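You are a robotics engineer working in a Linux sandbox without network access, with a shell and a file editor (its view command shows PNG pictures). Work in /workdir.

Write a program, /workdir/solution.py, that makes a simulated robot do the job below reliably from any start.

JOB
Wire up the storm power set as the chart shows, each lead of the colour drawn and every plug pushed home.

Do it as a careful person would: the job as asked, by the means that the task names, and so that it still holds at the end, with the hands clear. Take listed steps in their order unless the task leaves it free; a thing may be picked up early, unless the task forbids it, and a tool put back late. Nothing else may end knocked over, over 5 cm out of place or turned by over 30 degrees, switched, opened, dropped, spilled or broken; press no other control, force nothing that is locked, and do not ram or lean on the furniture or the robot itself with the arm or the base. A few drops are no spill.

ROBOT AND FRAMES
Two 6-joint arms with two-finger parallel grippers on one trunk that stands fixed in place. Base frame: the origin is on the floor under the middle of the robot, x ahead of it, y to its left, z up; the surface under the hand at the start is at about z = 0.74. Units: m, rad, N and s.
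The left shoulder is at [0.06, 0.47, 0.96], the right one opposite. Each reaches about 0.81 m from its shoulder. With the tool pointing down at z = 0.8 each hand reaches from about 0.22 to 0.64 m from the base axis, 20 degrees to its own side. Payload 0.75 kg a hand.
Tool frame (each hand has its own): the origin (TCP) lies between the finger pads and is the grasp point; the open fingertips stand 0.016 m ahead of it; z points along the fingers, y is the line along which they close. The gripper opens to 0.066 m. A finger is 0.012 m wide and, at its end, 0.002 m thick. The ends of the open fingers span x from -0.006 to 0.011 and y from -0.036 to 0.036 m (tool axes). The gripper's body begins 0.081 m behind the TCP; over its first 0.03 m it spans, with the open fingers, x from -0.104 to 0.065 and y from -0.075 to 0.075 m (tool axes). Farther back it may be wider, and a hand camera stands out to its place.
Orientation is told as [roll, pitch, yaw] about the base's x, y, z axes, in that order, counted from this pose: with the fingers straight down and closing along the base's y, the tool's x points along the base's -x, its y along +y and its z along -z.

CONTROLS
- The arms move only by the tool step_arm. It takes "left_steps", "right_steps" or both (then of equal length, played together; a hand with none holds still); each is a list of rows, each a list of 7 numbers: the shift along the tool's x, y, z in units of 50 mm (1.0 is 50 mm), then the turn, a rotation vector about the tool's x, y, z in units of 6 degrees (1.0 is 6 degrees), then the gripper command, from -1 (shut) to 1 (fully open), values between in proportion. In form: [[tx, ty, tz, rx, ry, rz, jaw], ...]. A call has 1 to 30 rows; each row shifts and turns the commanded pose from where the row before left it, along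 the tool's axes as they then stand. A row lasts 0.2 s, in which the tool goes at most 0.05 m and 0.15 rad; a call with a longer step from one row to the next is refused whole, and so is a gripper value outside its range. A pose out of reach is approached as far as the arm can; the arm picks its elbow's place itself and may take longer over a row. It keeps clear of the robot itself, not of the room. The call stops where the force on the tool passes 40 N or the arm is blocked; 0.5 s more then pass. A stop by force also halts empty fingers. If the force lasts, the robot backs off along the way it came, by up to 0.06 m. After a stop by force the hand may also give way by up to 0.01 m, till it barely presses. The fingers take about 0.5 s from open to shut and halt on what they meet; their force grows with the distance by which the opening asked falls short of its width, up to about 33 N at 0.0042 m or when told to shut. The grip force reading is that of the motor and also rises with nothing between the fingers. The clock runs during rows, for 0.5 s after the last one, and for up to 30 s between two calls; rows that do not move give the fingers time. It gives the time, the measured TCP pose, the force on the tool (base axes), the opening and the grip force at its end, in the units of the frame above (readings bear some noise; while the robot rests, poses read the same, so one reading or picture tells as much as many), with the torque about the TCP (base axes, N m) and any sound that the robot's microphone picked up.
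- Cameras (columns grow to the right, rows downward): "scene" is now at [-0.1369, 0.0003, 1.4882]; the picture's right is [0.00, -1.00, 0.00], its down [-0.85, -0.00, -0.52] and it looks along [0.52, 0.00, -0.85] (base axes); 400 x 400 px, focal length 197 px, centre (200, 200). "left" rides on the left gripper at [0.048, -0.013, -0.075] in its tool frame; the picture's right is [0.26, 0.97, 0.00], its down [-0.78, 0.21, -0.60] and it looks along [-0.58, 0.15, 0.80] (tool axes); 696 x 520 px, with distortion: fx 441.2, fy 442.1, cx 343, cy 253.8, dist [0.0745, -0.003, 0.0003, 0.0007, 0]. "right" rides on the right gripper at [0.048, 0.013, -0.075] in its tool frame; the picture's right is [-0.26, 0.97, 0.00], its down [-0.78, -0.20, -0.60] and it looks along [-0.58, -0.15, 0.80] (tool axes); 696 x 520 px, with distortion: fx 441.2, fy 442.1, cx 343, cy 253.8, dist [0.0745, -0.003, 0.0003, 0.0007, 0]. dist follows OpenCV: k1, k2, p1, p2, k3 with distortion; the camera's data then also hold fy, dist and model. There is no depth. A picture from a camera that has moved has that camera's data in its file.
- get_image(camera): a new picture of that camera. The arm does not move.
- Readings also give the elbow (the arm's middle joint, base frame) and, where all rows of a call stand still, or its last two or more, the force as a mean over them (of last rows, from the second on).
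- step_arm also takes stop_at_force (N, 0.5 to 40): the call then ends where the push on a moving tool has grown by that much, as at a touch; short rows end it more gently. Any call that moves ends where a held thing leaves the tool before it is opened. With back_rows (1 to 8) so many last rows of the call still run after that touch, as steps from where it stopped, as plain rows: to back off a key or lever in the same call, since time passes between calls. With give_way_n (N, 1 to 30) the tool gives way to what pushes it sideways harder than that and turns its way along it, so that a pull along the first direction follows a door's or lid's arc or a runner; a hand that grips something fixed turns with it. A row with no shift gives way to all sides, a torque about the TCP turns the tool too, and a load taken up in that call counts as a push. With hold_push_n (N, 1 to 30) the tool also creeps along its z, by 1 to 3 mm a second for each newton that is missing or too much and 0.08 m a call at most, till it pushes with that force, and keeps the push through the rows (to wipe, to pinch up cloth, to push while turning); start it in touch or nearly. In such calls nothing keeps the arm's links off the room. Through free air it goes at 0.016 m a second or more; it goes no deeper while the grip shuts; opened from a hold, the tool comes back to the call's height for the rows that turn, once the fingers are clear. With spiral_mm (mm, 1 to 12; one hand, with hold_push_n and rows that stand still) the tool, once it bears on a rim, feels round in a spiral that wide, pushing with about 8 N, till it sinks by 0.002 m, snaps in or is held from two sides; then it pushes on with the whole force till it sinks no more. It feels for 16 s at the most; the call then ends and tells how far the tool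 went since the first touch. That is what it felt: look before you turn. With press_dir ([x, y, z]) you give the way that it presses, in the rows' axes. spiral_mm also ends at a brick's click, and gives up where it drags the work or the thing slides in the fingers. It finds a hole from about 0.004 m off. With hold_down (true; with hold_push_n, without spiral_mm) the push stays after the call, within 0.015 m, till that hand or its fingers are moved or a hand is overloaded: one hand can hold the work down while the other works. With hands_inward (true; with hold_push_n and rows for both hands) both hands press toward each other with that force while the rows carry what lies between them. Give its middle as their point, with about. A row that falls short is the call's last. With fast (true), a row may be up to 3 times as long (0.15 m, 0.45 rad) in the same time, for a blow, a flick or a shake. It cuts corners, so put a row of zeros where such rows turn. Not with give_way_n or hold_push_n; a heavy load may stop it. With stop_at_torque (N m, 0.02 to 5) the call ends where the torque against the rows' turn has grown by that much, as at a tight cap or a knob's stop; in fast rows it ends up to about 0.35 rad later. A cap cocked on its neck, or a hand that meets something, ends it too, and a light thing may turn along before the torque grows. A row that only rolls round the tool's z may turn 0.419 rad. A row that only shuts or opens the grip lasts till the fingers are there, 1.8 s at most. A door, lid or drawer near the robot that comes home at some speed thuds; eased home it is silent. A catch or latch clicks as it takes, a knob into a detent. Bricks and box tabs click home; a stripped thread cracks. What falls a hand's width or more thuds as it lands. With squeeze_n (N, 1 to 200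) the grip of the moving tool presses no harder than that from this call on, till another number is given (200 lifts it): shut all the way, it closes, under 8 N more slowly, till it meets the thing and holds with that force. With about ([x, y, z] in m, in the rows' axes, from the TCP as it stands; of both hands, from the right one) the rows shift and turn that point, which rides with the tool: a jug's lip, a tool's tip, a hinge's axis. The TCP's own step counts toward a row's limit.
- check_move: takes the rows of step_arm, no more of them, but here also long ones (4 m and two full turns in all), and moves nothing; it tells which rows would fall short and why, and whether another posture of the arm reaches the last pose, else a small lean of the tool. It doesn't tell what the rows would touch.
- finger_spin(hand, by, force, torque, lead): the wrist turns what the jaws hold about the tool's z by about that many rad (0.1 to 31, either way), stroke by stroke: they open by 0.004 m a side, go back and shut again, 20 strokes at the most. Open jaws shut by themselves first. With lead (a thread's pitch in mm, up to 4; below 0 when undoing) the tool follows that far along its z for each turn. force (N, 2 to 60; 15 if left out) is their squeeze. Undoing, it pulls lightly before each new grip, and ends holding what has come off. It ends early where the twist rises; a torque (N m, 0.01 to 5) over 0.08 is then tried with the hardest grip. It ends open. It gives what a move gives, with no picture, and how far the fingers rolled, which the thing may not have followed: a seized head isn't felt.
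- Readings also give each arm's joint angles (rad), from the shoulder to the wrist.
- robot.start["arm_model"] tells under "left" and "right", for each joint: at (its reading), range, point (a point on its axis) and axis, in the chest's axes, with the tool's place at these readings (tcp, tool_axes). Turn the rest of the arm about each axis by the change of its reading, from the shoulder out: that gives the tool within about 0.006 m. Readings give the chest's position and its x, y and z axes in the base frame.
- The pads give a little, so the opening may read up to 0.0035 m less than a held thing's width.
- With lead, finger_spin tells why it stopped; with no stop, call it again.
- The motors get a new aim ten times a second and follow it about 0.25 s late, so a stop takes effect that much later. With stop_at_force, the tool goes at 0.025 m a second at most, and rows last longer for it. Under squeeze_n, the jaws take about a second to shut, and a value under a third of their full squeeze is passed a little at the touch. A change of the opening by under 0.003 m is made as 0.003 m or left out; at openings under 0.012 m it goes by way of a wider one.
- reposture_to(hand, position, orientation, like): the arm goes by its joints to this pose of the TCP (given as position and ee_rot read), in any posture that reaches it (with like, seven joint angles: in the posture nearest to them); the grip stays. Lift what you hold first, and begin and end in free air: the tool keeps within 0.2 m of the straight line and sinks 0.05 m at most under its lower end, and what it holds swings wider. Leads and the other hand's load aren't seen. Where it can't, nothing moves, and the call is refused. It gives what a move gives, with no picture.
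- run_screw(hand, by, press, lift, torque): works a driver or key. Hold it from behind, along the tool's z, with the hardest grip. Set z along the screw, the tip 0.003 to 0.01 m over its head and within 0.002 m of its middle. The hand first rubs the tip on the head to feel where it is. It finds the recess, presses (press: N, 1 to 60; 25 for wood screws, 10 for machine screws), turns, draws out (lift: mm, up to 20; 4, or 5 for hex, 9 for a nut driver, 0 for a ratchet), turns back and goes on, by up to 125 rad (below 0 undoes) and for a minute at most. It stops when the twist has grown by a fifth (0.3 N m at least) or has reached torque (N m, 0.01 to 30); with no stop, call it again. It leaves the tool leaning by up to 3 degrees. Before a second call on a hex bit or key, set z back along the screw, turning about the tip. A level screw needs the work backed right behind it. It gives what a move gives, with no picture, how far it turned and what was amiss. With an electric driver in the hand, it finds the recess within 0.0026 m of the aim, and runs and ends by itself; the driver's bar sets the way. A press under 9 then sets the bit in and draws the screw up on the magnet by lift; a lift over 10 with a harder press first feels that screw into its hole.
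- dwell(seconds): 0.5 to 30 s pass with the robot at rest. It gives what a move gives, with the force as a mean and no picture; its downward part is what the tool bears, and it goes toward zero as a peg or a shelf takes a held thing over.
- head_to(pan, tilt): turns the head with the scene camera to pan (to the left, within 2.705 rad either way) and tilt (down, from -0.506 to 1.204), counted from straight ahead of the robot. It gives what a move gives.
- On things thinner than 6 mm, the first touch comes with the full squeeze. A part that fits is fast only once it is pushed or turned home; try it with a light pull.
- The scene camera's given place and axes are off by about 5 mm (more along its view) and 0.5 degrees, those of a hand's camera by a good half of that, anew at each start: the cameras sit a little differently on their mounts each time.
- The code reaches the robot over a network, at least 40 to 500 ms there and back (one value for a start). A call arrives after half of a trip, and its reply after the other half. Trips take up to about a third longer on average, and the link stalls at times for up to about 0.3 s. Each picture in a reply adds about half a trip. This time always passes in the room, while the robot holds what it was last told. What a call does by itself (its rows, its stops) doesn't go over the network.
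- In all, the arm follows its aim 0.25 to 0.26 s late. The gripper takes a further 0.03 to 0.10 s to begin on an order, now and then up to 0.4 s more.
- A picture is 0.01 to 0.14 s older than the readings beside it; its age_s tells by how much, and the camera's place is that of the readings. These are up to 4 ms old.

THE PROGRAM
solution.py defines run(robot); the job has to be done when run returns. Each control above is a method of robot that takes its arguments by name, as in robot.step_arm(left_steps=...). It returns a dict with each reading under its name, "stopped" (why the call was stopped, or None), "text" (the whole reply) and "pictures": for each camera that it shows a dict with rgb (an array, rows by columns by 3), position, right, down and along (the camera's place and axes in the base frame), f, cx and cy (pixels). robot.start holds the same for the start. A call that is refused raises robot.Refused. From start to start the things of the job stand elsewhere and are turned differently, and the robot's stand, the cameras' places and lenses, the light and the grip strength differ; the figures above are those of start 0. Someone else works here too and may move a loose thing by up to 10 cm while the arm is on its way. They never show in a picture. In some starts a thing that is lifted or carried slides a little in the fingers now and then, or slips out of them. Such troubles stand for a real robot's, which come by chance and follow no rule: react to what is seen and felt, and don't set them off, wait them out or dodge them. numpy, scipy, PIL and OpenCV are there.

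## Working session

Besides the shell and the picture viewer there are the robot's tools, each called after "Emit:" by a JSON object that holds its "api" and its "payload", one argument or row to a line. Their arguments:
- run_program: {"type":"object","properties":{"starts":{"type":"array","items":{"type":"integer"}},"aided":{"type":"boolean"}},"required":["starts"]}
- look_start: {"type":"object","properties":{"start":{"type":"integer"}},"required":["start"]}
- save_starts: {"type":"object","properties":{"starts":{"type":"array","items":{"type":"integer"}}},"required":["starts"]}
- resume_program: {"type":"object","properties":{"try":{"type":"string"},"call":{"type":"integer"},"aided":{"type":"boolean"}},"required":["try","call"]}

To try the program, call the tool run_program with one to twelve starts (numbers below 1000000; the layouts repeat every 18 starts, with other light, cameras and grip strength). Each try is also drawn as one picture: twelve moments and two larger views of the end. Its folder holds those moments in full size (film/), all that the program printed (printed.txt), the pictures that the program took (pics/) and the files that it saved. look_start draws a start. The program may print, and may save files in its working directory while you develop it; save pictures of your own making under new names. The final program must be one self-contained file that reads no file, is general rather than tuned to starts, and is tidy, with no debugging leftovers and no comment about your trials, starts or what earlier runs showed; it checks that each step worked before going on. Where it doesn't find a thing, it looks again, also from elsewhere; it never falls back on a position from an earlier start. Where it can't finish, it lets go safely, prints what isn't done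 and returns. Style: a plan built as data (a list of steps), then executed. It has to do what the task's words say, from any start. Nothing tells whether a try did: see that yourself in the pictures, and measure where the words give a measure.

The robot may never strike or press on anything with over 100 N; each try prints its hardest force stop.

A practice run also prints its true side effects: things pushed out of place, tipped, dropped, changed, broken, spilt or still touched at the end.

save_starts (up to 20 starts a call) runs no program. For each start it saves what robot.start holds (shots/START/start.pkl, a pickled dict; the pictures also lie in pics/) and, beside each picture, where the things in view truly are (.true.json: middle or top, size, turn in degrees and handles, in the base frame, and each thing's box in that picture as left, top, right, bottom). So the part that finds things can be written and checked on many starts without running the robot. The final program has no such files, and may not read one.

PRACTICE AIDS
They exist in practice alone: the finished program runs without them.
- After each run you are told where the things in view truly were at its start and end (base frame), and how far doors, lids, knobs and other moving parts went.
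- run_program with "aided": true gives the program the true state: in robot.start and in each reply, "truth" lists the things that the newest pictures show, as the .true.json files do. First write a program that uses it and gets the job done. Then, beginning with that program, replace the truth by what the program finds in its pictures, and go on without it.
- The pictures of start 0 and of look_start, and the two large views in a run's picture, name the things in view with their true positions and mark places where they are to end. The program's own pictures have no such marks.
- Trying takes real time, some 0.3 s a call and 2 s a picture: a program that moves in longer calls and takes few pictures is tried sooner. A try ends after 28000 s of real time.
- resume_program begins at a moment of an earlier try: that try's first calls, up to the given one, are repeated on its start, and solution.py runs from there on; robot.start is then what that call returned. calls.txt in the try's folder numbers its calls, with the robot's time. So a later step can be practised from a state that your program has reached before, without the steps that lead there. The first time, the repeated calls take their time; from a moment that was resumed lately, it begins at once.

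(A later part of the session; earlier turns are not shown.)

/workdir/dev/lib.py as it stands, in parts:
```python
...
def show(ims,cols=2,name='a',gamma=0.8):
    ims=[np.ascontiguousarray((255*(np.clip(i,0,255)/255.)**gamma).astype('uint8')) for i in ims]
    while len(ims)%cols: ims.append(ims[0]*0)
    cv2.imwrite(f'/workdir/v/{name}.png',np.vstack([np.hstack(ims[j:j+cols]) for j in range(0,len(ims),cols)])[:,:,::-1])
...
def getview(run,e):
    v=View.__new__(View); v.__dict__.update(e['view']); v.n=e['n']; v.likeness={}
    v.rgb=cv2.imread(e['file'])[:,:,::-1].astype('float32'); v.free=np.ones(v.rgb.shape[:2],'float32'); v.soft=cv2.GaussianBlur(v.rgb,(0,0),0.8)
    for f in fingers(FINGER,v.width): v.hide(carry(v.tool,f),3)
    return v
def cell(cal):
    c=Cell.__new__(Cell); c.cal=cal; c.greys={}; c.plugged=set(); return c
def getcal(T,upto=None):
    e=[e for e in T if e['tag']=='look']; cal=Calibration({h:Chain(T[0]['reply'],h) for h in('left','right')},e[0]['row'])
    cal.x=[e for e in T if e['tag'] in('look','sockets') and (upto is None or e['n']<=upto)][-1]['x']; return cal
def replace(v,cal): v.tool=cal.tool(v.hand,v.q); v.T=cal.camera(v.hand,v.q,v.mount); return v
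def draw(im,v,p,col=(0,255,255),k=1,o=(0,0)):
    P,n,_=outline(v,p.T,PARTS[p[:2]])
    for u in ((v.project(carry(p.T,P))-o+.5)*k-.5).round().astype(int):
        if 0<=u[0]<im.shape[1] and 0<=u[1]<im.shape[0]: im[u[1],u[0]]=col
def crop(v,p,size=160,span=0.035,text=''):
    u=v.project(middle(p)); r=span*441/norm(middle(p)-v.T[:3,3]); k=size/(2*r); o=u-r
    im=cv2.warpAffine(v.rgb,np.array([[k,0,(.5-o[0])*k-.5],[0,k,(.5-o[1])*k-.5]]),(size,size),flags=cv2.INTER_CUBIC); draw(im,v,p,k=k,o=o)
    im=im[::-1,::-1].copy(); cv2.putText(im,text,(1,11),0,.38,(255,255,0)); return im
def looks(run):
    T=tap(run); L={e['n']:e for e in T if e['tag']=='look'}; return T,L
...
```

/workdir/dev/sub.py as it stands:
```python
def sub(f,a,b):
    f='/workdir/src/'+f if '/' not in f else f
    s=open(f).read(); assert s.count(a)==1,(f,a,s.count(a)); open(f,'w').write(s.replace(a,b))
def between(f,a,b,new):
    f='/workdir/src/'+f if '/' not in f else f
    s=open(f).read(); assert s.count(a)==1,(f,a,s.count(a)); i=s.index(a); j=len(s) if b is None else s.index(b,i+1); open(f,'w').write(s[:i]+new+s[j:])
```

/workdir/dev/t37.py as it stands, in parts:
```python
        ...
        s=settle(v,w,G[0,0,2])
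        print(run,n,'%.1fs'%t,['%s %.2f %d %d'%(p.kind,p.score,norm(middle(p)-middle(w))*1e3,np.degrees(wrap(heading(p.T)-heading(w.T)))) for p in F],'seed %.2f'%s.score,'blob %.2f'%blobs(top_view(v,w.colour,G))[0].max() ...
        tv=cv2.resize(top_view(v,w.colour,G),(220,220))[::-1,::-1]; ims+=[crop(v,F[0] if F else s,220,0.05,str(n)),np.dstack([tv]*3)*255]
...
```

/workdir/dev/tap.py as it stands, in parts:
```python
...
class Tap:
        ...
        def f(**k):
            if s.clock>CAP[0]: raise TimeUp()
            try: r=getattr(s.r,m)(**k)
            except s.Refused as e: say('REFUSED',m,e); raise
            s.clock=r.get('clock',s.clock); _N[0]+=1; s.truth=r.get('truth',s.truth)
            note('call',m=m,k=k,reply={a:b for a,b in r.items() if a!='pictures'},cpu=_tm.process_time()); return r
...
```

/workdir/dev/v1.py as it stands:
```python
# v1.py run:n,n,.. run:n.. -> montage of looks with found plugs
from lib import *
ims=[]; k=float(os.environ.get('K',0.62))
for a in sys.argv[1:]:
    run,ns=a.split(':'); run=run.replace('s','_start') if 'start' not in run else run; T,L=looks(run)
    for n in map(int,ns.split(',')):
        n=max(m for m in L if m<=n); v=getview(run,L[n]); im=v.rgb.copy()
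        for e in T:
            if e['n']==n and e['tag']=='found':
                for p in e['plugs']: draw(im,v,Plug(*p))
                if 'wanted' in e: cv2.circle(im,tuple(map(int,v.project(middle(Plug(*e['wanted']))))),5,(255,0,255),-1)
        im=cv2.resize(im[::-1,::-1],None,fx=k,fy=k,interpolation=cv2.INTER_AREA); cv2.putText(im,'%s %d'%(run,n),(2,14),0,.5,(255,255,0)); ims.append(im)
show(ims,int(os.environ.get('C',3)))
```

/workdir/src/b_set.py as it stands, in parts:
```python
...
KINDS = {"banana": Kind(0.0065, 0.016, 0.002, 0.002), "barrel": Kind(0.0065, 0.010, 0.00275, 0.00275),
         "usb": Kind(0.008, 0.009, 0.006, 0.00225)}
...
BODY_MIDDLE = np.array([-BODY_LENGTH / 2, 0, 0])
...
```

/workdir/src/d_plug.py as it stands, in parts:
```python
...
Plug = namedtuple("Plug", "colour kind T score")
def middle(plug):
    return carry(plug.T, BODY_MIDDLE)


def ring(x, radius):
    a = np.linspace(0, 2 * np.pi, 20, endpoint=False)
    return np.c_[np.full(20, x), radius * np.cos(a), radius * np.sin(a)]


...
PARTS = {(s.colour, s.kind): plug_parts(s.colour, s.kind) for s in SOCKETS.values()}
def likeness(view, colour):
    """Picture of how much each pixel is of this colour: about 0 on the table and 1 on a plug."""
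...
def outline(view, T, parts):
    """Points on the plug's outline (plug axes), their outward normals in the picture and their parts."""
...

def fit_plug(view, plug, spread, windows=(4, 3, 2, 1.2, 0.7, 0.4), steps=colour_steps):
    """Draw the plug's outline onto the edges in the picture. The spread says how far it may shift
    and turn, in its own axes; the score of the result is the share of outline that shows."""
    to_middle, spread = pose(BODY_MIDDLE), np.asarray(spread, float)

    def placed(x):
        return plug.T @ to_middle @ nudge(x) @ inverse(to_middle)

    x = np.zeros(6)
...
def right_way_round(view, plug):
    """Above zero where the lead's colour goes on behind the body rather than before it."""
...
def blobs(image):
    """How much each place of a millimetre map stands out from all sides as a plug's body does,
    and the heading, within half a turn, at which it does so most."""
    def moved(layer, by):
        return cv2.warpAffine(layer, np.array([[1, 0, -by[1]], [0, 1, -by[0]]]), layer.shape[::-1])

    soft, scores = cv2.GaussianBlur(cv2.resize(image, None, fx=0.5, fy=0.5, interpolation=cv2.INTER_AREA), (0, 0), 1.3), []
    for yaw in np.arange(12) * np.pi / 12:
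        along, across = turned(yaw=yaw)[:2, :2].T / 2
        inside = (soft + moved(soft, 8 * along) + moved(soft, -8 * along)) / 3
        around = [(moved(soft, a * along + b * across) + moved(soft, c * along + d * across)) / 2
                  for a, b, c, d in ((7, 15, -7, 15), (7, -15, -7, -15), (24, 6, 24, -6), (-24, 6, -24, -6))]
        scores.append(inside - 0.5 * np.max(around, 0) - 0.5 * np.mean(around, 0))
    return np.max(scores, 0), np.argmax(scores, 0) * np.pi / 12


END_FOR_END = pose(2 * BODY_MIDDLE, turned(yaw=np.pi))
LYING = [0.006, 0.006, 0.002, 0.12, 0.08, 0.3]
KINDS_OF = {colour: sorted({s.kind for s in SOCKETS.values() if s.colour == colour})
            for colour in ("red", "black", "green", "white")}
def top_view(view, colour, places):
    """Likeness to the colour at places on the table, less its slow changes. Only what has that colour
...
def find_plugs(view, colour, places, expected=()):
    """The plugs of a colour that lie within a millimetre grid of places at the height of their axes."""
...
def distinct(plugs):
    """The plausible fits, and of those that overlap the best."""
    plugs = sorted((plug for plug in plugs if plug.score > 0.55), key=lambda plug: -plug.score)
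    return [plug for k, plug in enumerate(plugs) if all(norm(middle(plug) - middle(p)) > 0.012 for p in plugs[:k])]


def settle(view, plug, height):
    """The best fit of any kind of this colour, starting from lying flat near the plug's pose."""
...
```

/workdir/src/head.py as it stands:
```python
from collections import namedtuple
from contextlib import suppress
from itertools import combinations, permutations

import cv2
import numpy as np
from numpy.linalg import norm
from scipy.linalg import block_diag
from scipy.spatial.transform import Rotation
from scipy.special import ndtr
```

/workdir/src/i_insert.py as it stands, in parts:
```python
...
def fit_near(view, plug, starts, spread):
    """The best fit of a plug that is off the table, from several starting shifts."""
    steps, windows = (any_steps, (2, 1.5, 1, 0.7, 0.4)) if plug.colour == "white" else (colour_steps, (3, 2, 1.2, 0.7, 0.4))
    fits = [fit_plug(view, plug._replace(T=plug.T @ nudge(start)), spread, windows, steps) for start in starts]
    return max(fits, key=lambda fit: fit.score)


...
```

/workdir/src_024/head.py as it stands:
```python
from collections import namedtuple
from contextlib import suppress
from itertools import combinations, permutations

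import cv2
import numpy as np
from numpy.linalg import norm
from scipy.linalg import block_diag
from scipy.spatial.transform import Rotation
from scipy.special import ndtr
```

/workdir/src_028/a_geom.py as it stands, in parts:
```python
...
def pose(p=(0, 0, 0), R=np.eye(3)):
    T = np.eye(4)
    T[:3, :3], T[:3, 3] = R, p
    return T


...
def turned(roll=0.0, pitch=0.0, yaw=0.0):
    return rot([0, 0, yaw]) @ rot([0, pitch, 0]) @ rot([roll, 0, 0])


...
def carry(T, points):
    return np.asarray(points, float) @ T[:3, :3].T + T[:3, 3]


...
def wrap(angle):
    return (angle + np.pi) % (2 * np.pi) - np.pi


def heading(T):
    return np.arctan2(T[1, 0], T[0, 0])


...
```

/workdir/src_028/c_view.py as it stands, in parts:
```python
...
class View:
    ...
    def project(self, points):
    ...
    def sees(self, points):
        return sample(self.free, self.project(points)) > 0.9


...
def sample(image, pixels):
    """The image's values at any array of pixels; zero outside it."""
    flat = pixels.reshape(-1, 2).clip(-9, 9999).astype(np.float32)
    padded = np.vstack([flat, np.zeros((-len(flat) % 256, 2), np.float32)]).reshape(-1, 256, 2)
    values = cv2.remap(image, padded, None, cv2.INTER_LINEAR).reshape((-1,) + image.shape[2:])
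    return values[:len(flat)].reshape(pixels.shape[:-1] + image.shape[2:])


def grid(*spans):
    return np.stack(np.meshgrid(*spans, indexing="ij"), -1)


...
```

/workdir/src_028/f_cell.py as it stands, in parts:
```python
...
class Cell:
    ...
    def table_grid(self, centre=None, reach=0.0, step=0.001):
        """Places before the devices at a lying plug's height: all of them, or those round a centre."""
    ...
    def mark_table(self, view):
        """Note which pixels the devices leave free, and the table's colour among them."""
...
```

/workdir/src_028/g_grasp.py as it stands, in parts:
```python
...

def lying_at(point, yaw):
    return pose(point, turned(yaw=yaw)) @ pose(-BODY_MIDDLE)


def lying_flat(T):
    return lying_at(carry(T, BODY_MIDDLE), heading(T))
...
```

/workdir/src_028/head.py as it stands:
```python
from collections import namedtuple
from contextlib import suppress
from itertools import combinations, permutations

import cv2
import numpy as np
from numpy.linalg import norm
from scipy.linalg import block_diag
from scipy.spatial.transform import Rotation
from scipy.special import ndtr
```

View /workdir/v/a.png

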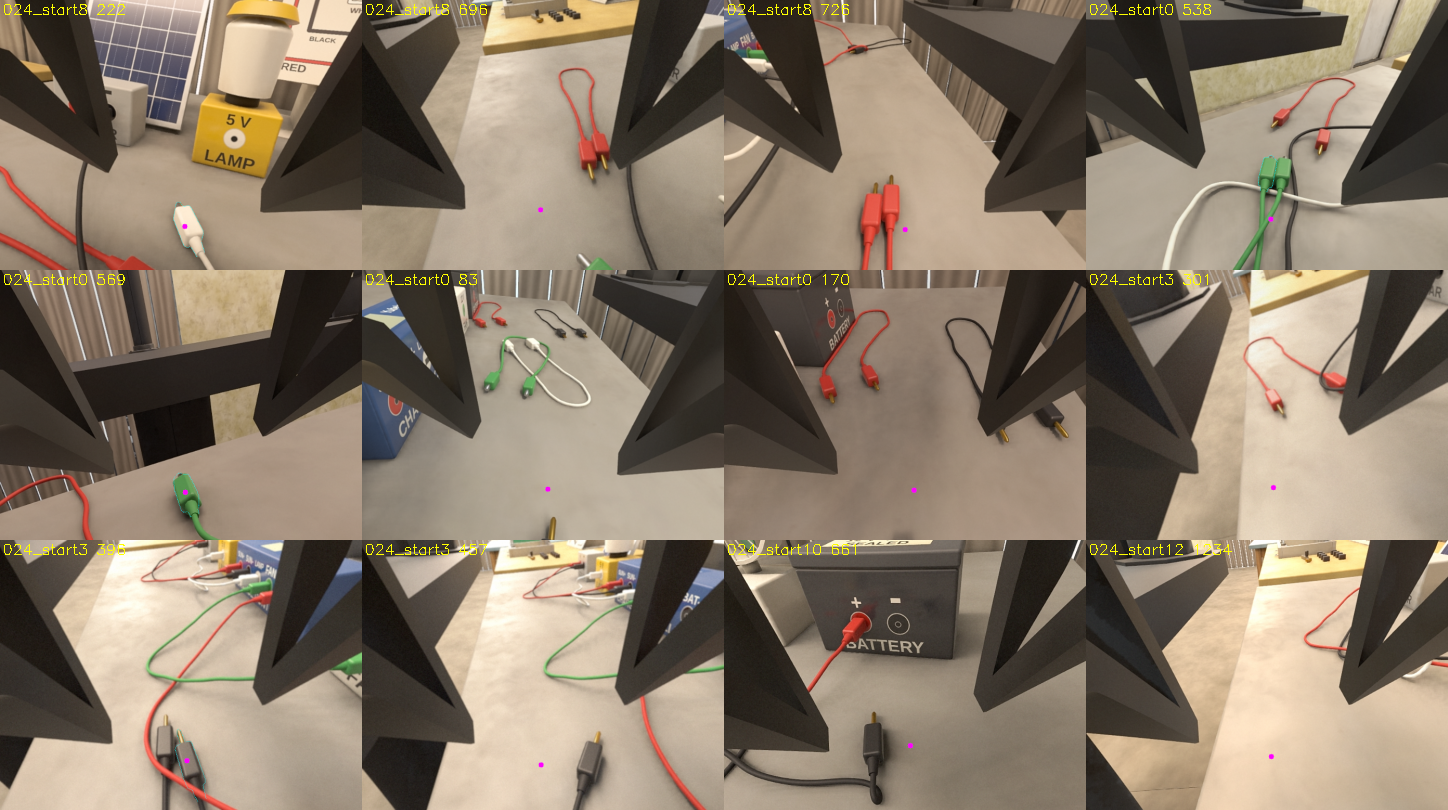

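```bash
cd /workdir/dev; cat > t59.py <<'E'
from lib import *
ims=[]
for a in sys.argv[1:]:
    run,ns=a.split(':'); run=run.replace('s','_start'); T,L=looks(run); calls={e['n']:e for e in T if e['tag']=='call'}
    for n in map(int,ns.split(',')):
        c=cell(getcal(T,n)); v=getview(run,L[n]); g=v.grey; c.mark_table(v); v.grey=g; e=[e for e in T if e['n']==n and e['tag']=='found'][0]; w=Plug(*e['wanted'])
        G=c.table_grid(middle(w),0.1); F=find_plugs(v,w.colour,G,[w]); tv=top_view(v,w.colour,G); B=blobs(tv)[0]
        tr=[t for t in calls[n]['reply']['truth'] if t['name']==w.colour+' plug' and t['centre'][2]<0.765 and norm(t['centre']-middle(w))<0.09]
        S=[]
        for t in tr:
            S.append(max((settle(v,Plug(w.colour,w.kind,pose(np.array(t['centre']),turned(yaw=np.radians(t['yaw']+90+f)))@pose([0.011,0,0]),0),G[0,0,2]) for f in(0,180)),key=lambda p:p.score))
        print(run,n,g,['%.2f'%p.score for p in F],'from truth',['%.2f'%p.score for p in S],'blob %.2f'%B.max())
        im=crop(v,S[0],240,0.05,str(n))
        ims+=[im,np.dstack([cv2.resize(tv,(240,240))[::-1,::-1]]*3)*255,np.dstack([cv2.resize(B,(240,240))[::-1,::-1]]*3)*400]
show(ims,6)
E
rm -f ../v/a.png; python3 t59.py 024s8:726,873 024s3:396,457 024s10:661 024s0:538
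```

```text
024_start8 726 [164.52 140.   114.34] [] from truth ['0.88', '0.81'] blob 0.76
024_start8 873 [176.81 158.44 136.66] [] from truth ['0.58', '0.57'] blob 0.79
024_start3 396 [231.88 208.28 181.57] [] from truth ['0.51'] blob 0.48
024_start3 457 [228.86 205.11 178.35] [] from truth ['0.50'] blob 0.80
024_start10 661 [136.67 121.   101.64] [] from truth ['0.75'] blob 0.83
024_start0 538 [167.   153.41 134.06] ['0.71'] from truth ['0.72', '0.76'] blob 0.73
```

View /workdir/v/a.png

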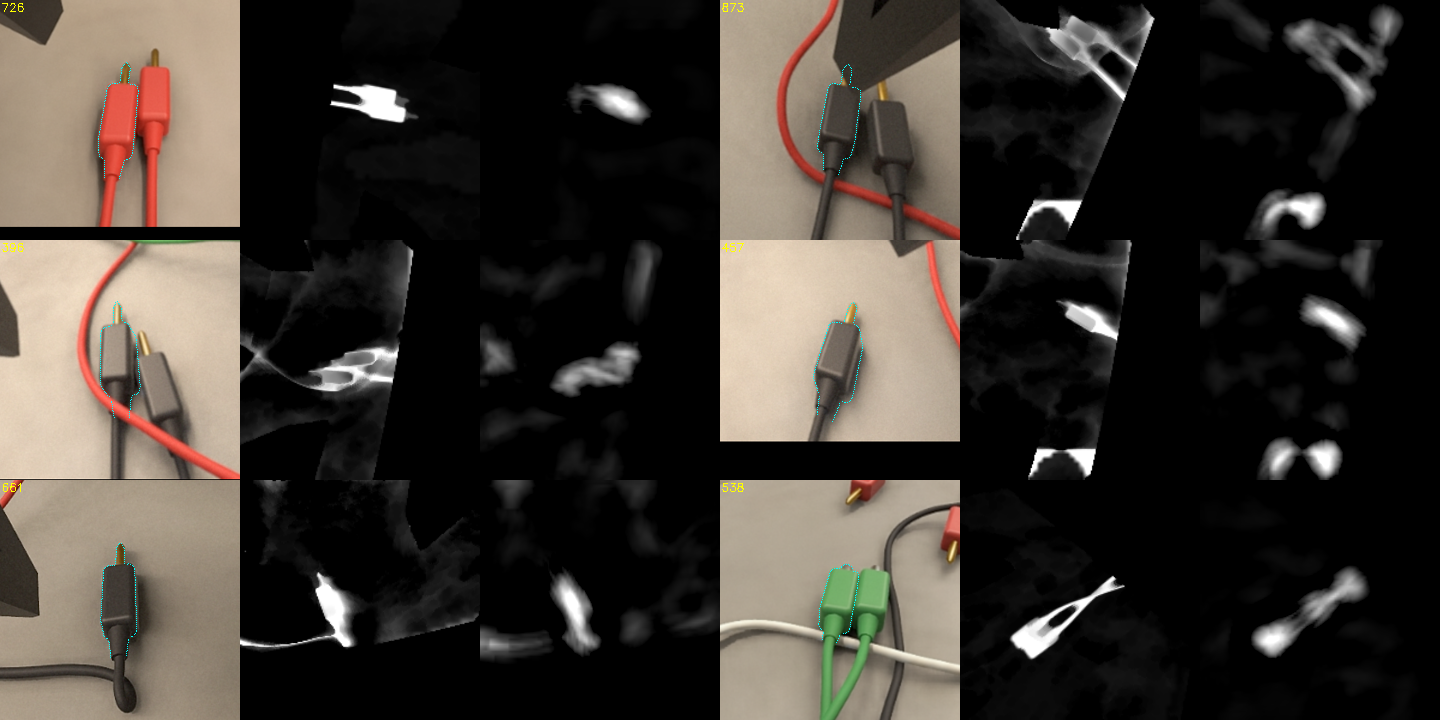

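```bash
cd /workdir/dev; cat > ed4.py <<'E'
from sub import *
between('d_plug.py','def find_plugs(','def distinct(','''def find_plugs(view, colour, places, expected=()):
    """The plugs of a colour that lie within a millimetre grid of places at the height of their axes.
    A blob that is no good plug is also tried as one of two that lie side by side."""
    (best, yaws), places = blobs(top_view(view, colour, places)), places[::2, ::2]
    height, ahead = places[0, 0, 2], places[1, 0] - places[0, 0]
    plugs = [settle(view, plug, height) for plug in expected if view.sees(middle(plug))]
    plugs += [settle(view, plug._replace(T=plug.T @ END_FOR_END), height) for plug in plugs if 0 < plug.score < 0.75]
    for rank in range(8):
        i, j = np.unravel_index(best.argmax(), best.shape)
        if best[i, j] < 0.25:
            break
        asides = (0, 0.007, -0.007) if rank < 3 and best[i, j] > 0.4 else (0,)
        best[max(i - 5, 0):i + 6, max(j - 5, 0):j + 6] = 0
        blob = pose(places[i, j], turned(yaw=yaws[i, j] + np.arctan2(ahead[1], ahead[0])))
        for aside in asides:
            guess = Plug(colour, KINDS_OF[colour][0], blob @ pose([0, aside, 0] - BODY_MIDDLE), 0)
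            if all(norm(middle(guess) - middle(plug)) > 0.012 or plug.score < 0.75 for plug in plugs):
                fits = [fit_plug(view, guess._replace(T=guess.T @ flip), LYING, (4, 3, 1.5)) for flip in (np.eye(4), END_FOR_END)]
                for fit in sorted(fits, key=lambda fit: -fit.score - 0.2 * right_way_round(view, fit)):
                    if fit.score > 0.25:
                        plugs.append(settle(view, fit, height))
                        if plugs[-1].score > 0.75:
                            break
    return distinct(plugs)


''')
between('d_plug.py','def settle(',None,'''def settle(view, plug, height):
    """The best fit of any kind of this colour, starting from lying flat near the plug's pose. A poor
    fit, which may have taken in the plug's shadow, is tried again a little to either side."""
    def flat(plug, shift):
        eye = view.T[:3, 3]
        place = eye + (middle(plug) - eye) * (height - eye[2]) / (middle(plug) - eye)[2]
        return plug._replace(T=pose(place, turned(yaw=heading(plug.T))) @ pose(shift - BODY_MIDDLE))

    fits = []
    for slide in (0, 0.005, -0.005):
        if all(fit.score < 0.8 for fit in fits):
            fits += [fit_plug(view, flat(plug._replace(kind=kind), [slide, 0, 0]), LYING) for kind in KINDS_OF[plug.colour]]
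    best = max(fits, key=lambda fit: fit.score)
    if 0.35 < best.score < 0.78:
        fits += [fit_plug(view, flat(best, [0, aside, 0]), np.multiply(LYING, 0.3), (1.5, 1, 0.7, 0.4))
                 for aside in (0.0015, -0.0015)]
        best = max(fits, key=lambda fit: fit.score)
    return best._replace(score=best.score * (1 + 0.5 * min(right_way_round(view, best), 0)))


''')
E
python3 ed4.py; rm -f ../v/a.png; time python3 t59.py 024s8:726,873 024s3:396,457 024s10:661 024s0:538;  time python3 t58.py 024 white | awk -F'|' '$2!=$3'
```

```text
024_start8 726 [164.52 140.   114.34] ['0.81'] from truth ['0.88', '0.81'] blob 0.76
024_start8 873 [176.81 158.44 136.66] [] from truth ['0.58', '0.57'] blob 0.79
024_start3 396 [231.88 208.28 181.57] ['0.55', '0.55'] from truth ['0.55'] blob 0.48
024_start3 457 [228.86 205.11 178.35] [] from truth ['0.67'] blob 0.80
024_start10 661 [136.67 121.   101.64] [] from truth ['0.75'] blob 0.83
024_start0 538 [167.   153.41 134.06] ['0.76', '0.71'] from truth ['0.72', '0.76'] blob 0.73
0 83 black 1 |  | 
0 128 white 1 |  0.85 |  0.85 KIND0.68
0 130 white 1 |  ?0.81 0.76 |  ?0.81 0.76
0 170 white 1 |  | 
0 172 white 0 |  | 
0 531 green 0 |  | 
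0 533 green 0 |  | 
0 538 green 2 |  REV0.71 |  REV0.76 REV0.71
0 540 green 2 |  REV0.71 |  REV0.71
0 569 green 1 |  REV0.64 |  REV0.93
10 337 green 0 |  | 
10 366 white 0 |  ?0.91 |  ?0.91
10 370 white 1 |  0.86 ?0.57 |  0.86 ?0.56
10 394 white 0 |  | 
10 398 white 1 |  REV0.57 |  0.59
10 661 black 1 |  | 
10 663 black 1 |  | 
10 666 black 0 |  | 
10 669 black 0 |  | 
12 248 red 1 |  ?0.71 |  ?0.71
12 520 white 0 |  | 
12 538 white 1 |  ?0.70 |  ?0.70 REV0.57
12 542 white 1 |  0.83 ?0.56 |  0.83 ?0.55
12 666 red 0 |  | 
12 1059 black 0 |  | 
12 1061 black 0 |  | 
12 1078 black 0 |  | 
12 1090 black 0 |  | 
12 1092 black 0 |  | 
12 1117 black 0 |  | 
12 1135 black 0 |  | 
12 1160 black 0 |  | 
12 1178 black 0 |  | 
12 1196 black 0 |  | 
12 1234 green 1 |  | 
16 78 black 1 |  ?0.57 |  ?0.57
16 129 red 0 |  | 
16 172 red 0 |  | 
16 188 red 0 |  | 
16 204 red 0 |  | 
16 221 red 0 |  | 
16 238 red 0 |  | 
16 254 red 0 |  | 
16 270 red 0 |  | 
16 291 white 1 |  ?0.76 0.76 |  ?0.76 0.76
16 327 white 0 |  | 
16 422 red 0 |  | 
16 424 red 0 |  | 
16 636 black 1 |  0.60 |  ?0.71 0.62
3 301 green 1 |  | 
3 396 black 1 |  ?0.55 |  0.55 ?0.55
3 457 black 1 |  | 
3 459 black 0 |  | 
8 222 white 1 |  REV0.95 |  REV0.95
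8 224 white 1 |  REV0.89 |  REV0.89
8 696 green 1 |  | 
8 726 red 2 |  |  0.81
8 871 black 2 |  |  0.64
8 873 black 2 |  | 
8 875 black 0 |  | 
8 933 black 0 |  | 
8 950 black 0 |  | 
8 982 black 0 |  | 
real	0m11.791s
user	0m11.612s
sys	0m0.160s

real	0m57.878s
user	1m41.597s
sys	0m0.638s
```

View /workdir/v/a.png

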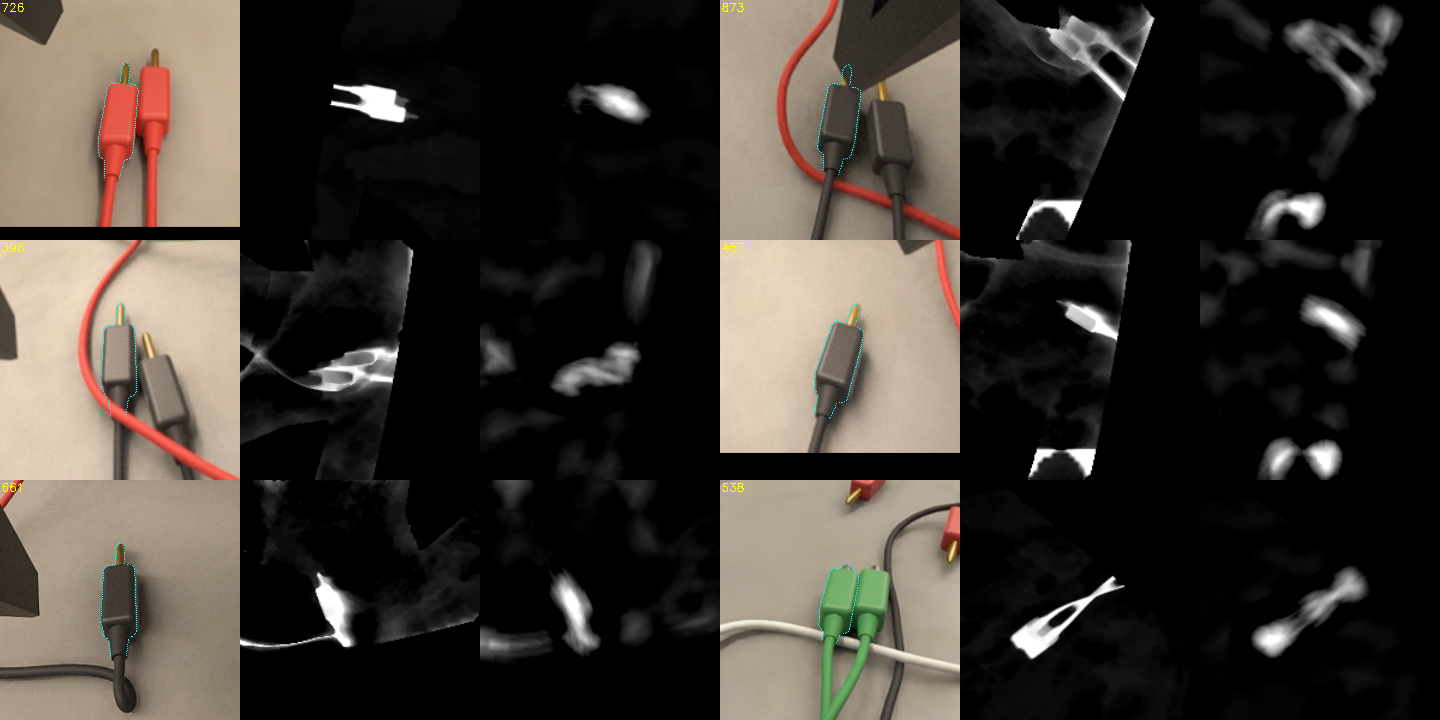

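```bash
cd /workdir/dev; cat > t60.py <<'E'
import lib
from lib import *
ims=[]
for a in sys.argv[1:]:
    run,ns=a.split(':'); run=run.replace('s','_start'); T,L=looks(run)
    for n in map(int,ns.split(',')):
        c=cell(getcal(T,n)); v=getview(run,L[n]); g=v.grey; c.mark_table(v); v.grey=g; e=[e for e in T if e['n']==n and e['tag']=='found'][0]; w=Plug(*e['wanted'])
        G=c.table_grid(middle(w),0.1); orig=lib.fit_plug; rec=[]
        def fp(view,plug,*a,**k):
            r=orig(view,plug,*a,**k); rec.append((plug,r,len(a))); return r
        lib.fit_plug=fp; F=find_plugs(v,w.colour,G,[]); lib.fit_plug=orig
        for p,r,k in rec[:12]:
            im=crop(v,r,180,0.04,'%d %.2f'%(n,r.score))[::-1,::-1].copy(); u=v.project(middle(r)); rr=0.04*441/norm(middle(r)-v.T[:3,3]); draw(im,v,p,(255,0,255),180/(2*rr),u-rr); ims.append(im[::-1,::-1])
show(ims,8)
E
rm -f ../v/a.png; python3 t60.py 024s3:457 024s10:661
```

```text
(no output)
```

View /workdir/v/a.png

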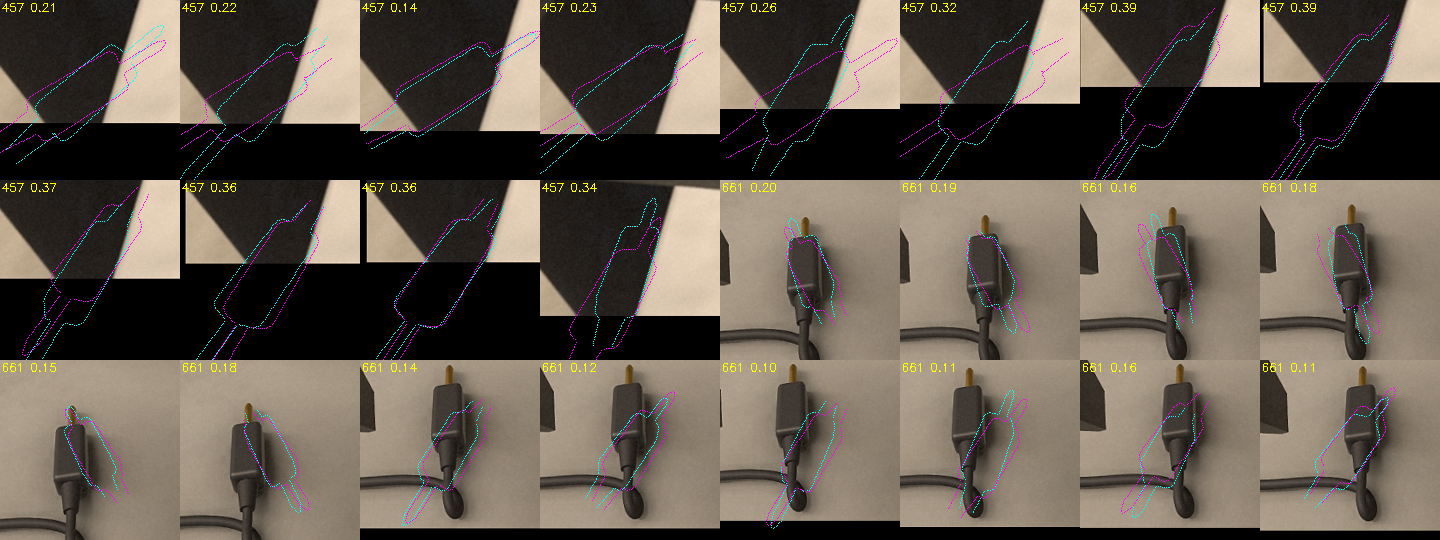

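```bash
cd /workdir/dev; cp ../src/d_plug.py /tmp/d_plug_mid.py; cat > ed5.py <<'E'
from sub import *
between('d_plug.py','def find_plugs(','def distinct(','''def rough_fits(view, colour, point):
    """Poses of a lying plug near the point whose outlines suit the picture: the best few that differ."""
    span, kind, options = np.arange(-0.009, 0.0091, 0.0015), KINDS_OF[colour][0], []
    places = point + grid(span, span, [0]).reshape(-1, 3)
    shifts, gauge = view.project(places) - view.project(point), 0.001 * view.f[0] / norm(point - view.T[:3, 3])
    for yaw in np.arange(40) * np.pi / 20:
        T = lying_at(point, yaw)
        points, normals, part = (column[::2] for column in outline(view, T, PARTS[colour, kind]))
        probes = view.project(carry(T, points)) + shifts[:, None] + np.array([-gauge, gauge])[:, None, None, None] * normals
        inside, outside = np.where(part == 2, sample(likeness(view, "gold" if kind == "banana" else "black"), probes),
                                   sample(likeness(view, colour), probes))
        drop = np.where((part == 2) & (kind != "banana"), abs(inside - outside), inside - outside)
        scores = np.mean(drop.clip(-0.1, 0.4) * sample(view.free, probes).min(0), 1)
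        options += [(scores[k], places[k], yaw) for k in np.argsort(-scores)[:30]]
    chosen = []
    for score, place, yaw in sorted(options, key=lambda option: -option[0]):
        if len(chosen) < 3 and score > 0.06 and all(norm(place - p) > 0.009 or abs(wrap(yaw - y)) > 1 for p, y in chosen):
            chosen.append((place, yaw))
    return [Plug(colour, kind, lying_at(place, yaw), 0) for place, yaw in chosen]


def find_plugs(view, colour, places, expected=()):
    """The plugs of a colour that lie within a millimetre grid of places at the height of their axes."""
    best, places = blobs(top_view(view, colour, places)), places[::2, ::2]
    plugs, seeds = [], [np.r_[middle(plug)[:2], places[0, 0, 2]] for plug in expected if view.sees(middle(plug))]
    while len(seeds) < 8 and best.max() > 0.25:
        i, j = np.unravel_index(best.argmax(), best.shape)
        best[max(i - 5, 0):i + 6, max(j - 5, 0):j + 6] = 0
        seeds.append(places[i, j])

    def is_new(point):
        return all(norm(point - middle(plug)) > 0.012 or plug.score < 0.78 for plug in plugs)

    for seed in filter(is_new, seeds):
        for guess in rough_fits(view, colour, seed):
            if is_new(middle(guess)):
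                plugs.append(settle(view, guess))
    return distinct(plugs)


''')
between('d_plug.py','def settle(',None,'''def settle(view, plug):
    """The best fit of any kind of this colour near the plug's pose. If a close search gives a poor fit,
    the plug may lie askew, and the search is widened."""
    fits = []
    for spread, windows in ((0.5, (1.5, 1.2, 1, 0.7, 0.4)), (1, (3, 2, 1.2, 0.7, 0.4))):
        if not fits or 0.3 < max(fit.score for fit in fits) < 0.8:
            fits += [fit_plug(view, plug._replace(kind=kind), spread * LYING, windows) for kind in KINDS_OF[plug.colour]]
    best = max(fits, key=lambda fit: fit.score)
    return best._replace(score=best.score * (1 + 0.5 * min(right_way_round(view, best), 0)))


''')
sub('d_plug.py','''END_FOR_END = pose(2 * BODY_MIDDLE, turned(yaw=np.pi))
LYING = [0.006, 0.006, 0.002, 0.12, 0.08, 0.3]''','LYING = np.array([0.006, 0.006, 0.002, 0.12, 0.08, 0.3])')
sub('d_plug.py','return np.max(scores, 0), np.argmax(scores, 0) * np.pi / 12','return np.max(scores, 0)')
sub('d_plug.py','''as a plug's body does,
    and the heading, within half a turn, at which it does so most."""''','''as a plug's body does."""''')
sub('d_plug.py','windows=(4, 3, 2, 1.2, 0.7, 0.4), steps','windows, steps')
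sub('g_grasp.py','''def lying_at(point, yaw):
    return pose(point, turned(yaw=yaw)) @ pose(-BODY_MIDDLE)


''','')
sub('d_plug.py','''def ring(x, radius):''','''def lying_at(point, yaw):
    return pose(point, turned(yaw=yaw)) @ pose(-BODY_MIDDLE)


def ring(x, radius):''')
E
python3 ed5.py; cat > t61.py <<'E'
# all looks with 'found': re-detect, compare with truth; saves results
from lib import *
from multiprocessing import Pool
def job(run):
    T,L=looks(run); out=[]; calls={e['n']:e for e in T if e['tag']=='call'}; k=0
    for e in T:
        if e['tag']!='found': continue
        near='wanted' in e; k+=1
        if not near and k%3: continue
        c=cell(getcal(T,e['n'])); v=getview(run,L[e['n']]); g=v.grey; c.mark_table(v); v.grey=g; col=e['colour']
        w=Plug(*e['wanted']) if near else None
        al=[t for t in calls[e['n']]['reply']['truth'] if t['name']==col+' plug']
        tr=[t for t in al if t['centre'][2]<0.765 and (norm(t['centre']-middle(w))<0.09 if near else norm(t['centre']-v.T[:3,3])<0.4) and v.sees(np.array(t['centre'])+grid([-.015,.015],[-.015,.015],[0])).all()]
        def judge(F):
            s=[]
            for p in F:
                m=carry(p.T,[(KINDS[p.kind].pin_length-0.038)/2,0,0]); t=min(al,key=lambda t:norm(t['centre']-m)) if al else None
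                ok=t and norm((m-t['centre'])[:2])<0.009 and t['centre'][2]<0.765; dy=np.degrees(wrap(heading(p.T)-np.radians(t['yaw']+90))) if ok else 0
                s.append(('?' if not ok else 'REV' if abs(dy)>25 else 'KIND' if (t['size'][0]>0.015)!=(p.kind=='usb') else 'ok',p.score,dy,tuple(p),ok and any(t is u for u in tr)))
            return s
        t0=time.process_time(); F=find_plugs(v,col,c.table_grid(middle(w),0.1),[w]) if near else find_plugs(v,col,c.table_grid())
        out.append((run,e['n'],col,near,len(tr),judge([Plug(*p) for p in e['plugs']]),judge(F),time.process_time()-t0))
    return out
if __name__=='__main__':
    with Pool(2) as P: R=sum(P.map(job,sorted(os.path.basename(f) for f in glob.glob('/workdir/runs/%s_start*'%sys.argv[1])),1),[])
    pickle.dump(R,open('/tmp/t61.pkl','wb'))
    for near in (True,False):
        for col in KINDS_OF:
            Q=[r for r in R if r[3]==near and r[2]==col]; s='%s %-5s truth %3d %.1fs'%('near' if near else 'over',col,sum(r[4] for r in Q),np.mean([r[7] for r in Q]))
            for k in (5,6):
                A=[a for r in Q for a in r[k]]; ok=[a for a in A if a[0]=='ok']
                s+=' | hit %3d rev %d kind %d false %2d(>.7 %d) score %s dy %.1f'%(sum(a[4] for a in A if a[0]!='?'),sum(a[0]=='REV' for a in A),sum(a[0]=='KIND' for a in A),sum(a[0]=='?' for a in A),sum(a[0]=='?' and a[1]>.7 for a in A),np.percentile([a[1] for a in ok],[10,50]),np.std([a[2] for a in ok]))
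            print(s)
E
time python3 t61.py 024
```

```text
near red   truth 107 0.9s | hit  89 rev 4 kind 0 false 18(>.7 18) score [0.79 0.92] dy 2.4 | hit  92 rev 4 kind 0 false 20(>.7 20) score [0.79 0.92] dy 2.3
near black truth  44 1.5s | hit  27 rev 0 kind 0 false 14(>.7 7) score [0.64 0.83] dy 1.4 | hit  35 rev 0 kind 0 false 12(>.7 7) score [0.64 0.8 ] dy 1.0
near green truth  22 0.8s | hit  18 rev 6 kind 0 false  1(>.7 1) score [0.74 0.9 ] dy 0.5 | hit  19 rev 7 kind 0 false  4(>.7 2) score [0.74 0.89] dy 0.5
near white truth  35 1.4s | hit  32 rev 2 kind 1 false  4(>.7 1) score [0.76 0.86] dy 0.7 | hit  33 rev 2 kind 0 false  2(>.7 1) score [0.76 0.87] dy 0.6
over red   truth   9 1.9s | hit   7 rev 1 kind 0 false 15(>.7 7) score [0.77 0.95] dy 0.8 | hit   7 rev 1 kind 0 false 11(>.7 7) score [0.77 0.95] dy 0.7
over black truth  23 2.3s | hit  10 rev 0 kind 0 false  9(>.7 2) score [0.73 0.9 ] dy 0.9 | hit  10 rev 0 kind 0 false 11(>.7 2) score [0.68 0.87] dy 0.8
over green truth  15 1.3s | hit  15 rev 1 kind 0 false  0(>.7 0) score [0.84 0.88] dy 1.0 | hit  15 rev 1 kind 0 false  0(>.7 0) score [0.84 0.87] dy 0.7
over white truth   4 2.2s | hit   4 rev 1 kind 0 false  1(>.7 0) score [0.77 0.86] dy 0.5 | hit   4 rev 1 kind 0 false  1(>.7 0) score [0.77 0.86] dy 0.4
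real	4m22.522s
user	7m47.678s
sys	0m7.805s
```

```bash
cd /workdir/dev; cat > t62.py <<'E'
from lib import *
R=pickle.load(open('/tmp/t61.pkl','rb')); ims=[]; C={}
for r in R:
    for a in r[6]:
        if a[0]!='ok' and (a[1]<0.8 or a[0]=='KIND'):
            if r[0] not in C: C[r[0]]=looks(r[0])[1]
            ims.append(crop(getview(r[0],C[r[0]][r[1]]),Plug(*a[3]),140,0.04,'%s.%d %s %.2f'%(r[0][9:],r[1],a[0],a[1])))
print(len(ims)); show(ims[:50],10)
print([(r[0][9:],r[1],r[2],r[4]) for r in R if sum(a[4] for a in r[6] if a[0]!='?')<r[4]])
E
rm -f ../v/a.png; python3 t62.py
```

```text
32
[('0', 44, 'black', 2), ('0', 540, 'green', 2), ('0', 553, 'green', 2), ('0', 635, 'red', 2), ('0', 637, 'red', 1), ('0', 667, 'red', 1), ('0', 690, 'red', 1), ('10', 500, 'white', 1), ('12', 37, 'red', 2), ('12', 614, 'red', 1), ('12', 616, 'red', 1), ('12', 792, 'red', 1), ('12', 846, 'red', 1), ('12', 848, 'red', 1), ('12', 903, 'red', 1), ('12', 944, 'red', 1), ('12', 1004, 'red', 1), ('12', 1006, 'red', 1), ('16', 18, 'black', 2), ('16', 42, 'black', 1), ('16', 54, 'black', 2), ('16', 78, 'black', 1), ('16', 80, 'black', 1), ('16', 135, 'red', 1), ('16', 335, 'white', 1), ('16', 489, 'red', 1), ('3', 457, 'black', 1), ('8', 871, 'black', 2), ('8', 873, 'black', 1), ('8', 889, 'black', 2), ('8', 903, 'black', 2), ('8', 917, 'black', 2), ('8', 931, 'black', 2), ('8', 953, 'black', 2), ('8', 967, 'black', 1)]
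```

View /workdir/v/a.png

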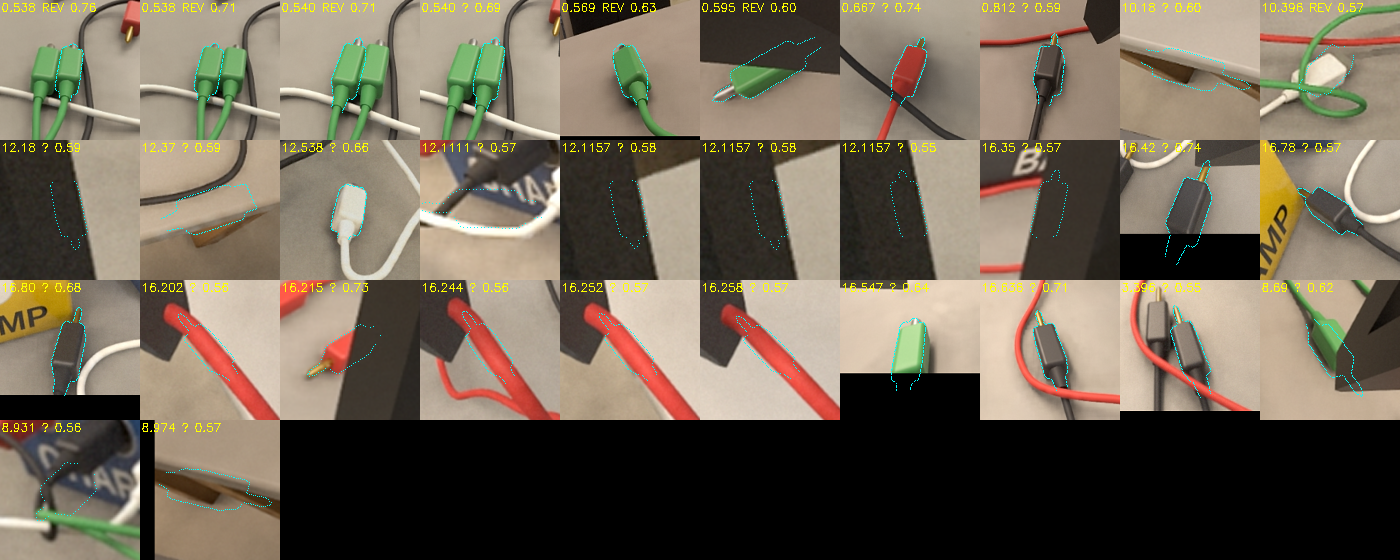

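```bash
cd /workdir/dev; rm -f ../v/a.png; K=0.52 C=4 python3 v1.py 024s0:44,635,690 024s10:500 024s12:37,614,846 024s16:18,54,335 024s8:889,967; python3 - <<'E'
import lib
from lib import *
run='024_start3'; n=457; T,L=looks(run)
c=cell(getcal(T,n)); v=getview(run,L[n]); g=v.grey; c.mark_table(v); v.grey=g; e=[e for e in T if e['n']==n and e['tag']=='found'][0]; w=Plug(*e['wanted'])
o=lib.settle
def s(v,p):
    r=o(v,p); print(middle(p)*1e3,np.degrees(heading(p.T)).round(),'%.2f'%r.score); return r
lib.settle=s; print(middle(w)); find_plugs(v,'black',c.table_grid(middle(w),0.1),[w])
E
```

```text
[ 0.29 -0.31  0.75]
[ 205.72 -301.94  747.76] 90.0 0.21
[ 205.72 -303.44  747.76] -90.0 0.34
[ 198.22 -312.44  747.76] -36.0 0.26
[ 321.26 -313.53  747.76] 63.0 0.49
[ 319.76 -316.53  747.76] -126.0 0.36
[ 318.26 -322.53  747.76] 54.0 0.39
[ 322.71 -310.5   747.76] 63.0 0.49
[ 319.71 -319.5   747.76] 54.0 0.39
[ 321.21 -310.5   747.76] -126.0 0.30
[ 205.58 -281.94  747.76] 90.0 0.34
[ 205.58 -281.94  747.76] -90.0 0.24
[ 204.08 -272.94  747.76] 108.0 0.44
[ 189.22 -303.98  747.76] -45.0 0.29
[ 189.22 -303.98  747.76] 135.0 0.24
[ 199.72 -309.98  747.76] -27.0 0.26
[ 314.8  -325.55  747.76] 72.0 0.24
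[ 316.3  -325.55  747.76] -117.0 0.34
[ 314.8  -334.55  747.76] -117.0 0.48
[ 205.72 -303.89  747.76] 90.0 0.25
[ 205.72 -303.89  747.76] -90.0 0.34
[ 205.72 -312.89  747.76] 81.0 0.26
```

View /workdir/v/a.png

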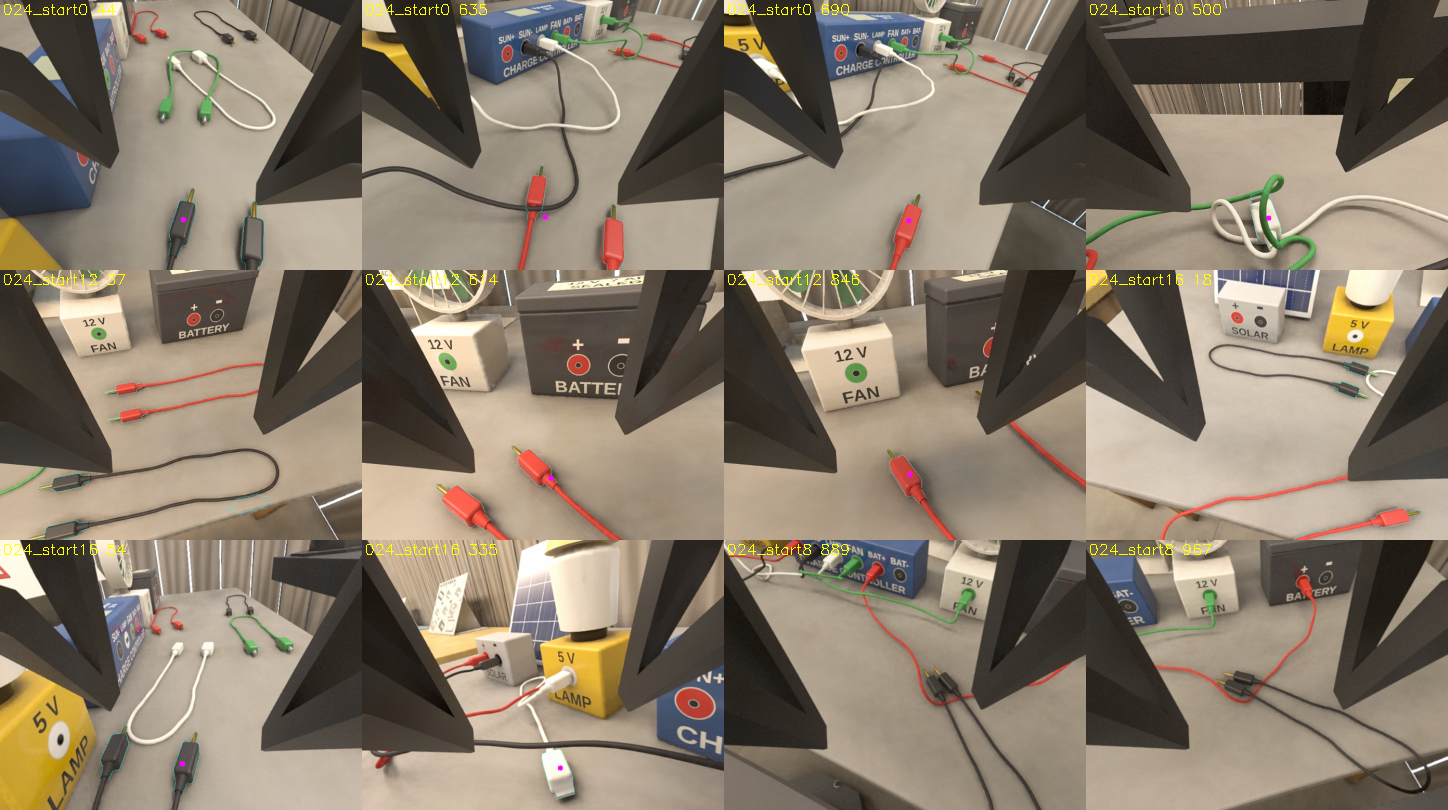

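```bash
cd /workdir/dev; cat > t63.py <<'E'
from lib import *
ims=[]
for a in sys.argv[1:]:
    run,ns=a.split(':'); run=run.replace('s','_start'); T,L=looks(run); calls={e['n']:e for e in T if e['tag']=='call'}
    for n in map(int,ns.split(',')):
        v=getview(run,L[n]); tr=[t for t in calls[n]['reply']['truth'] if t['name']=='black plug' and t['centre'][2]<0.765]
        t=min(tr,key=lambda t:norm(t['centre']-v.T[:3,3])); P=np.array(t['centre']); u=v.project(P); r=0.04*441/norm(P-v.T[:3,3]); S=180; k=S/(2*r); o=u-r
        W=lambda im:cv2.warpAffine(im,np.array([[k,0,(.5-o[0])*k-.5],[0,k,(.5-o[1])*k-.5]]),(S,S),flags=cv2.INTER_LINEAR)[::-1,::-1]
        R,G,B=cv2.split(v.soft/v.grey); hue=(B-R)/(B+R+0.1)
        ims+=[W(v.rgb),np.dstack([W(likeness(v,'black'))]*3)*170,np.dstack([W(hue)]*3)*1200+128]; print(run,n,v.grey)
show(ims,9,gamma=1)
E
rm -f ../v/a.png; python3 t63.py 024s8:889,967,873 024s3:396,457 024s10:661 024s0:44,812 024s16:54,636,18 024s12:37
```

```text
024_start8 889 [145.94 130.74 109.56]
024_start8 967 [149.03 133.03 112.19]
024_start8 873 [176.81 158.44 136.66]
024_start3 396 [231.88 208.28 181.57]
024_start3 457 [228.86 205.11 178.35]
024_start10 661 [136.67 121.   101.64]
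024_start0 44 [159.49 146.78 126.53]
024_start0 812 [160.61 135.46 116.12]
024_start16 54 [172.25 157.19 139.58]
024_start16 636 [237.   211.07 184.13]
024_start16 18 [196.07 179.61 160.28]
024_start12 37 [169.75 147.27 121.61]
```

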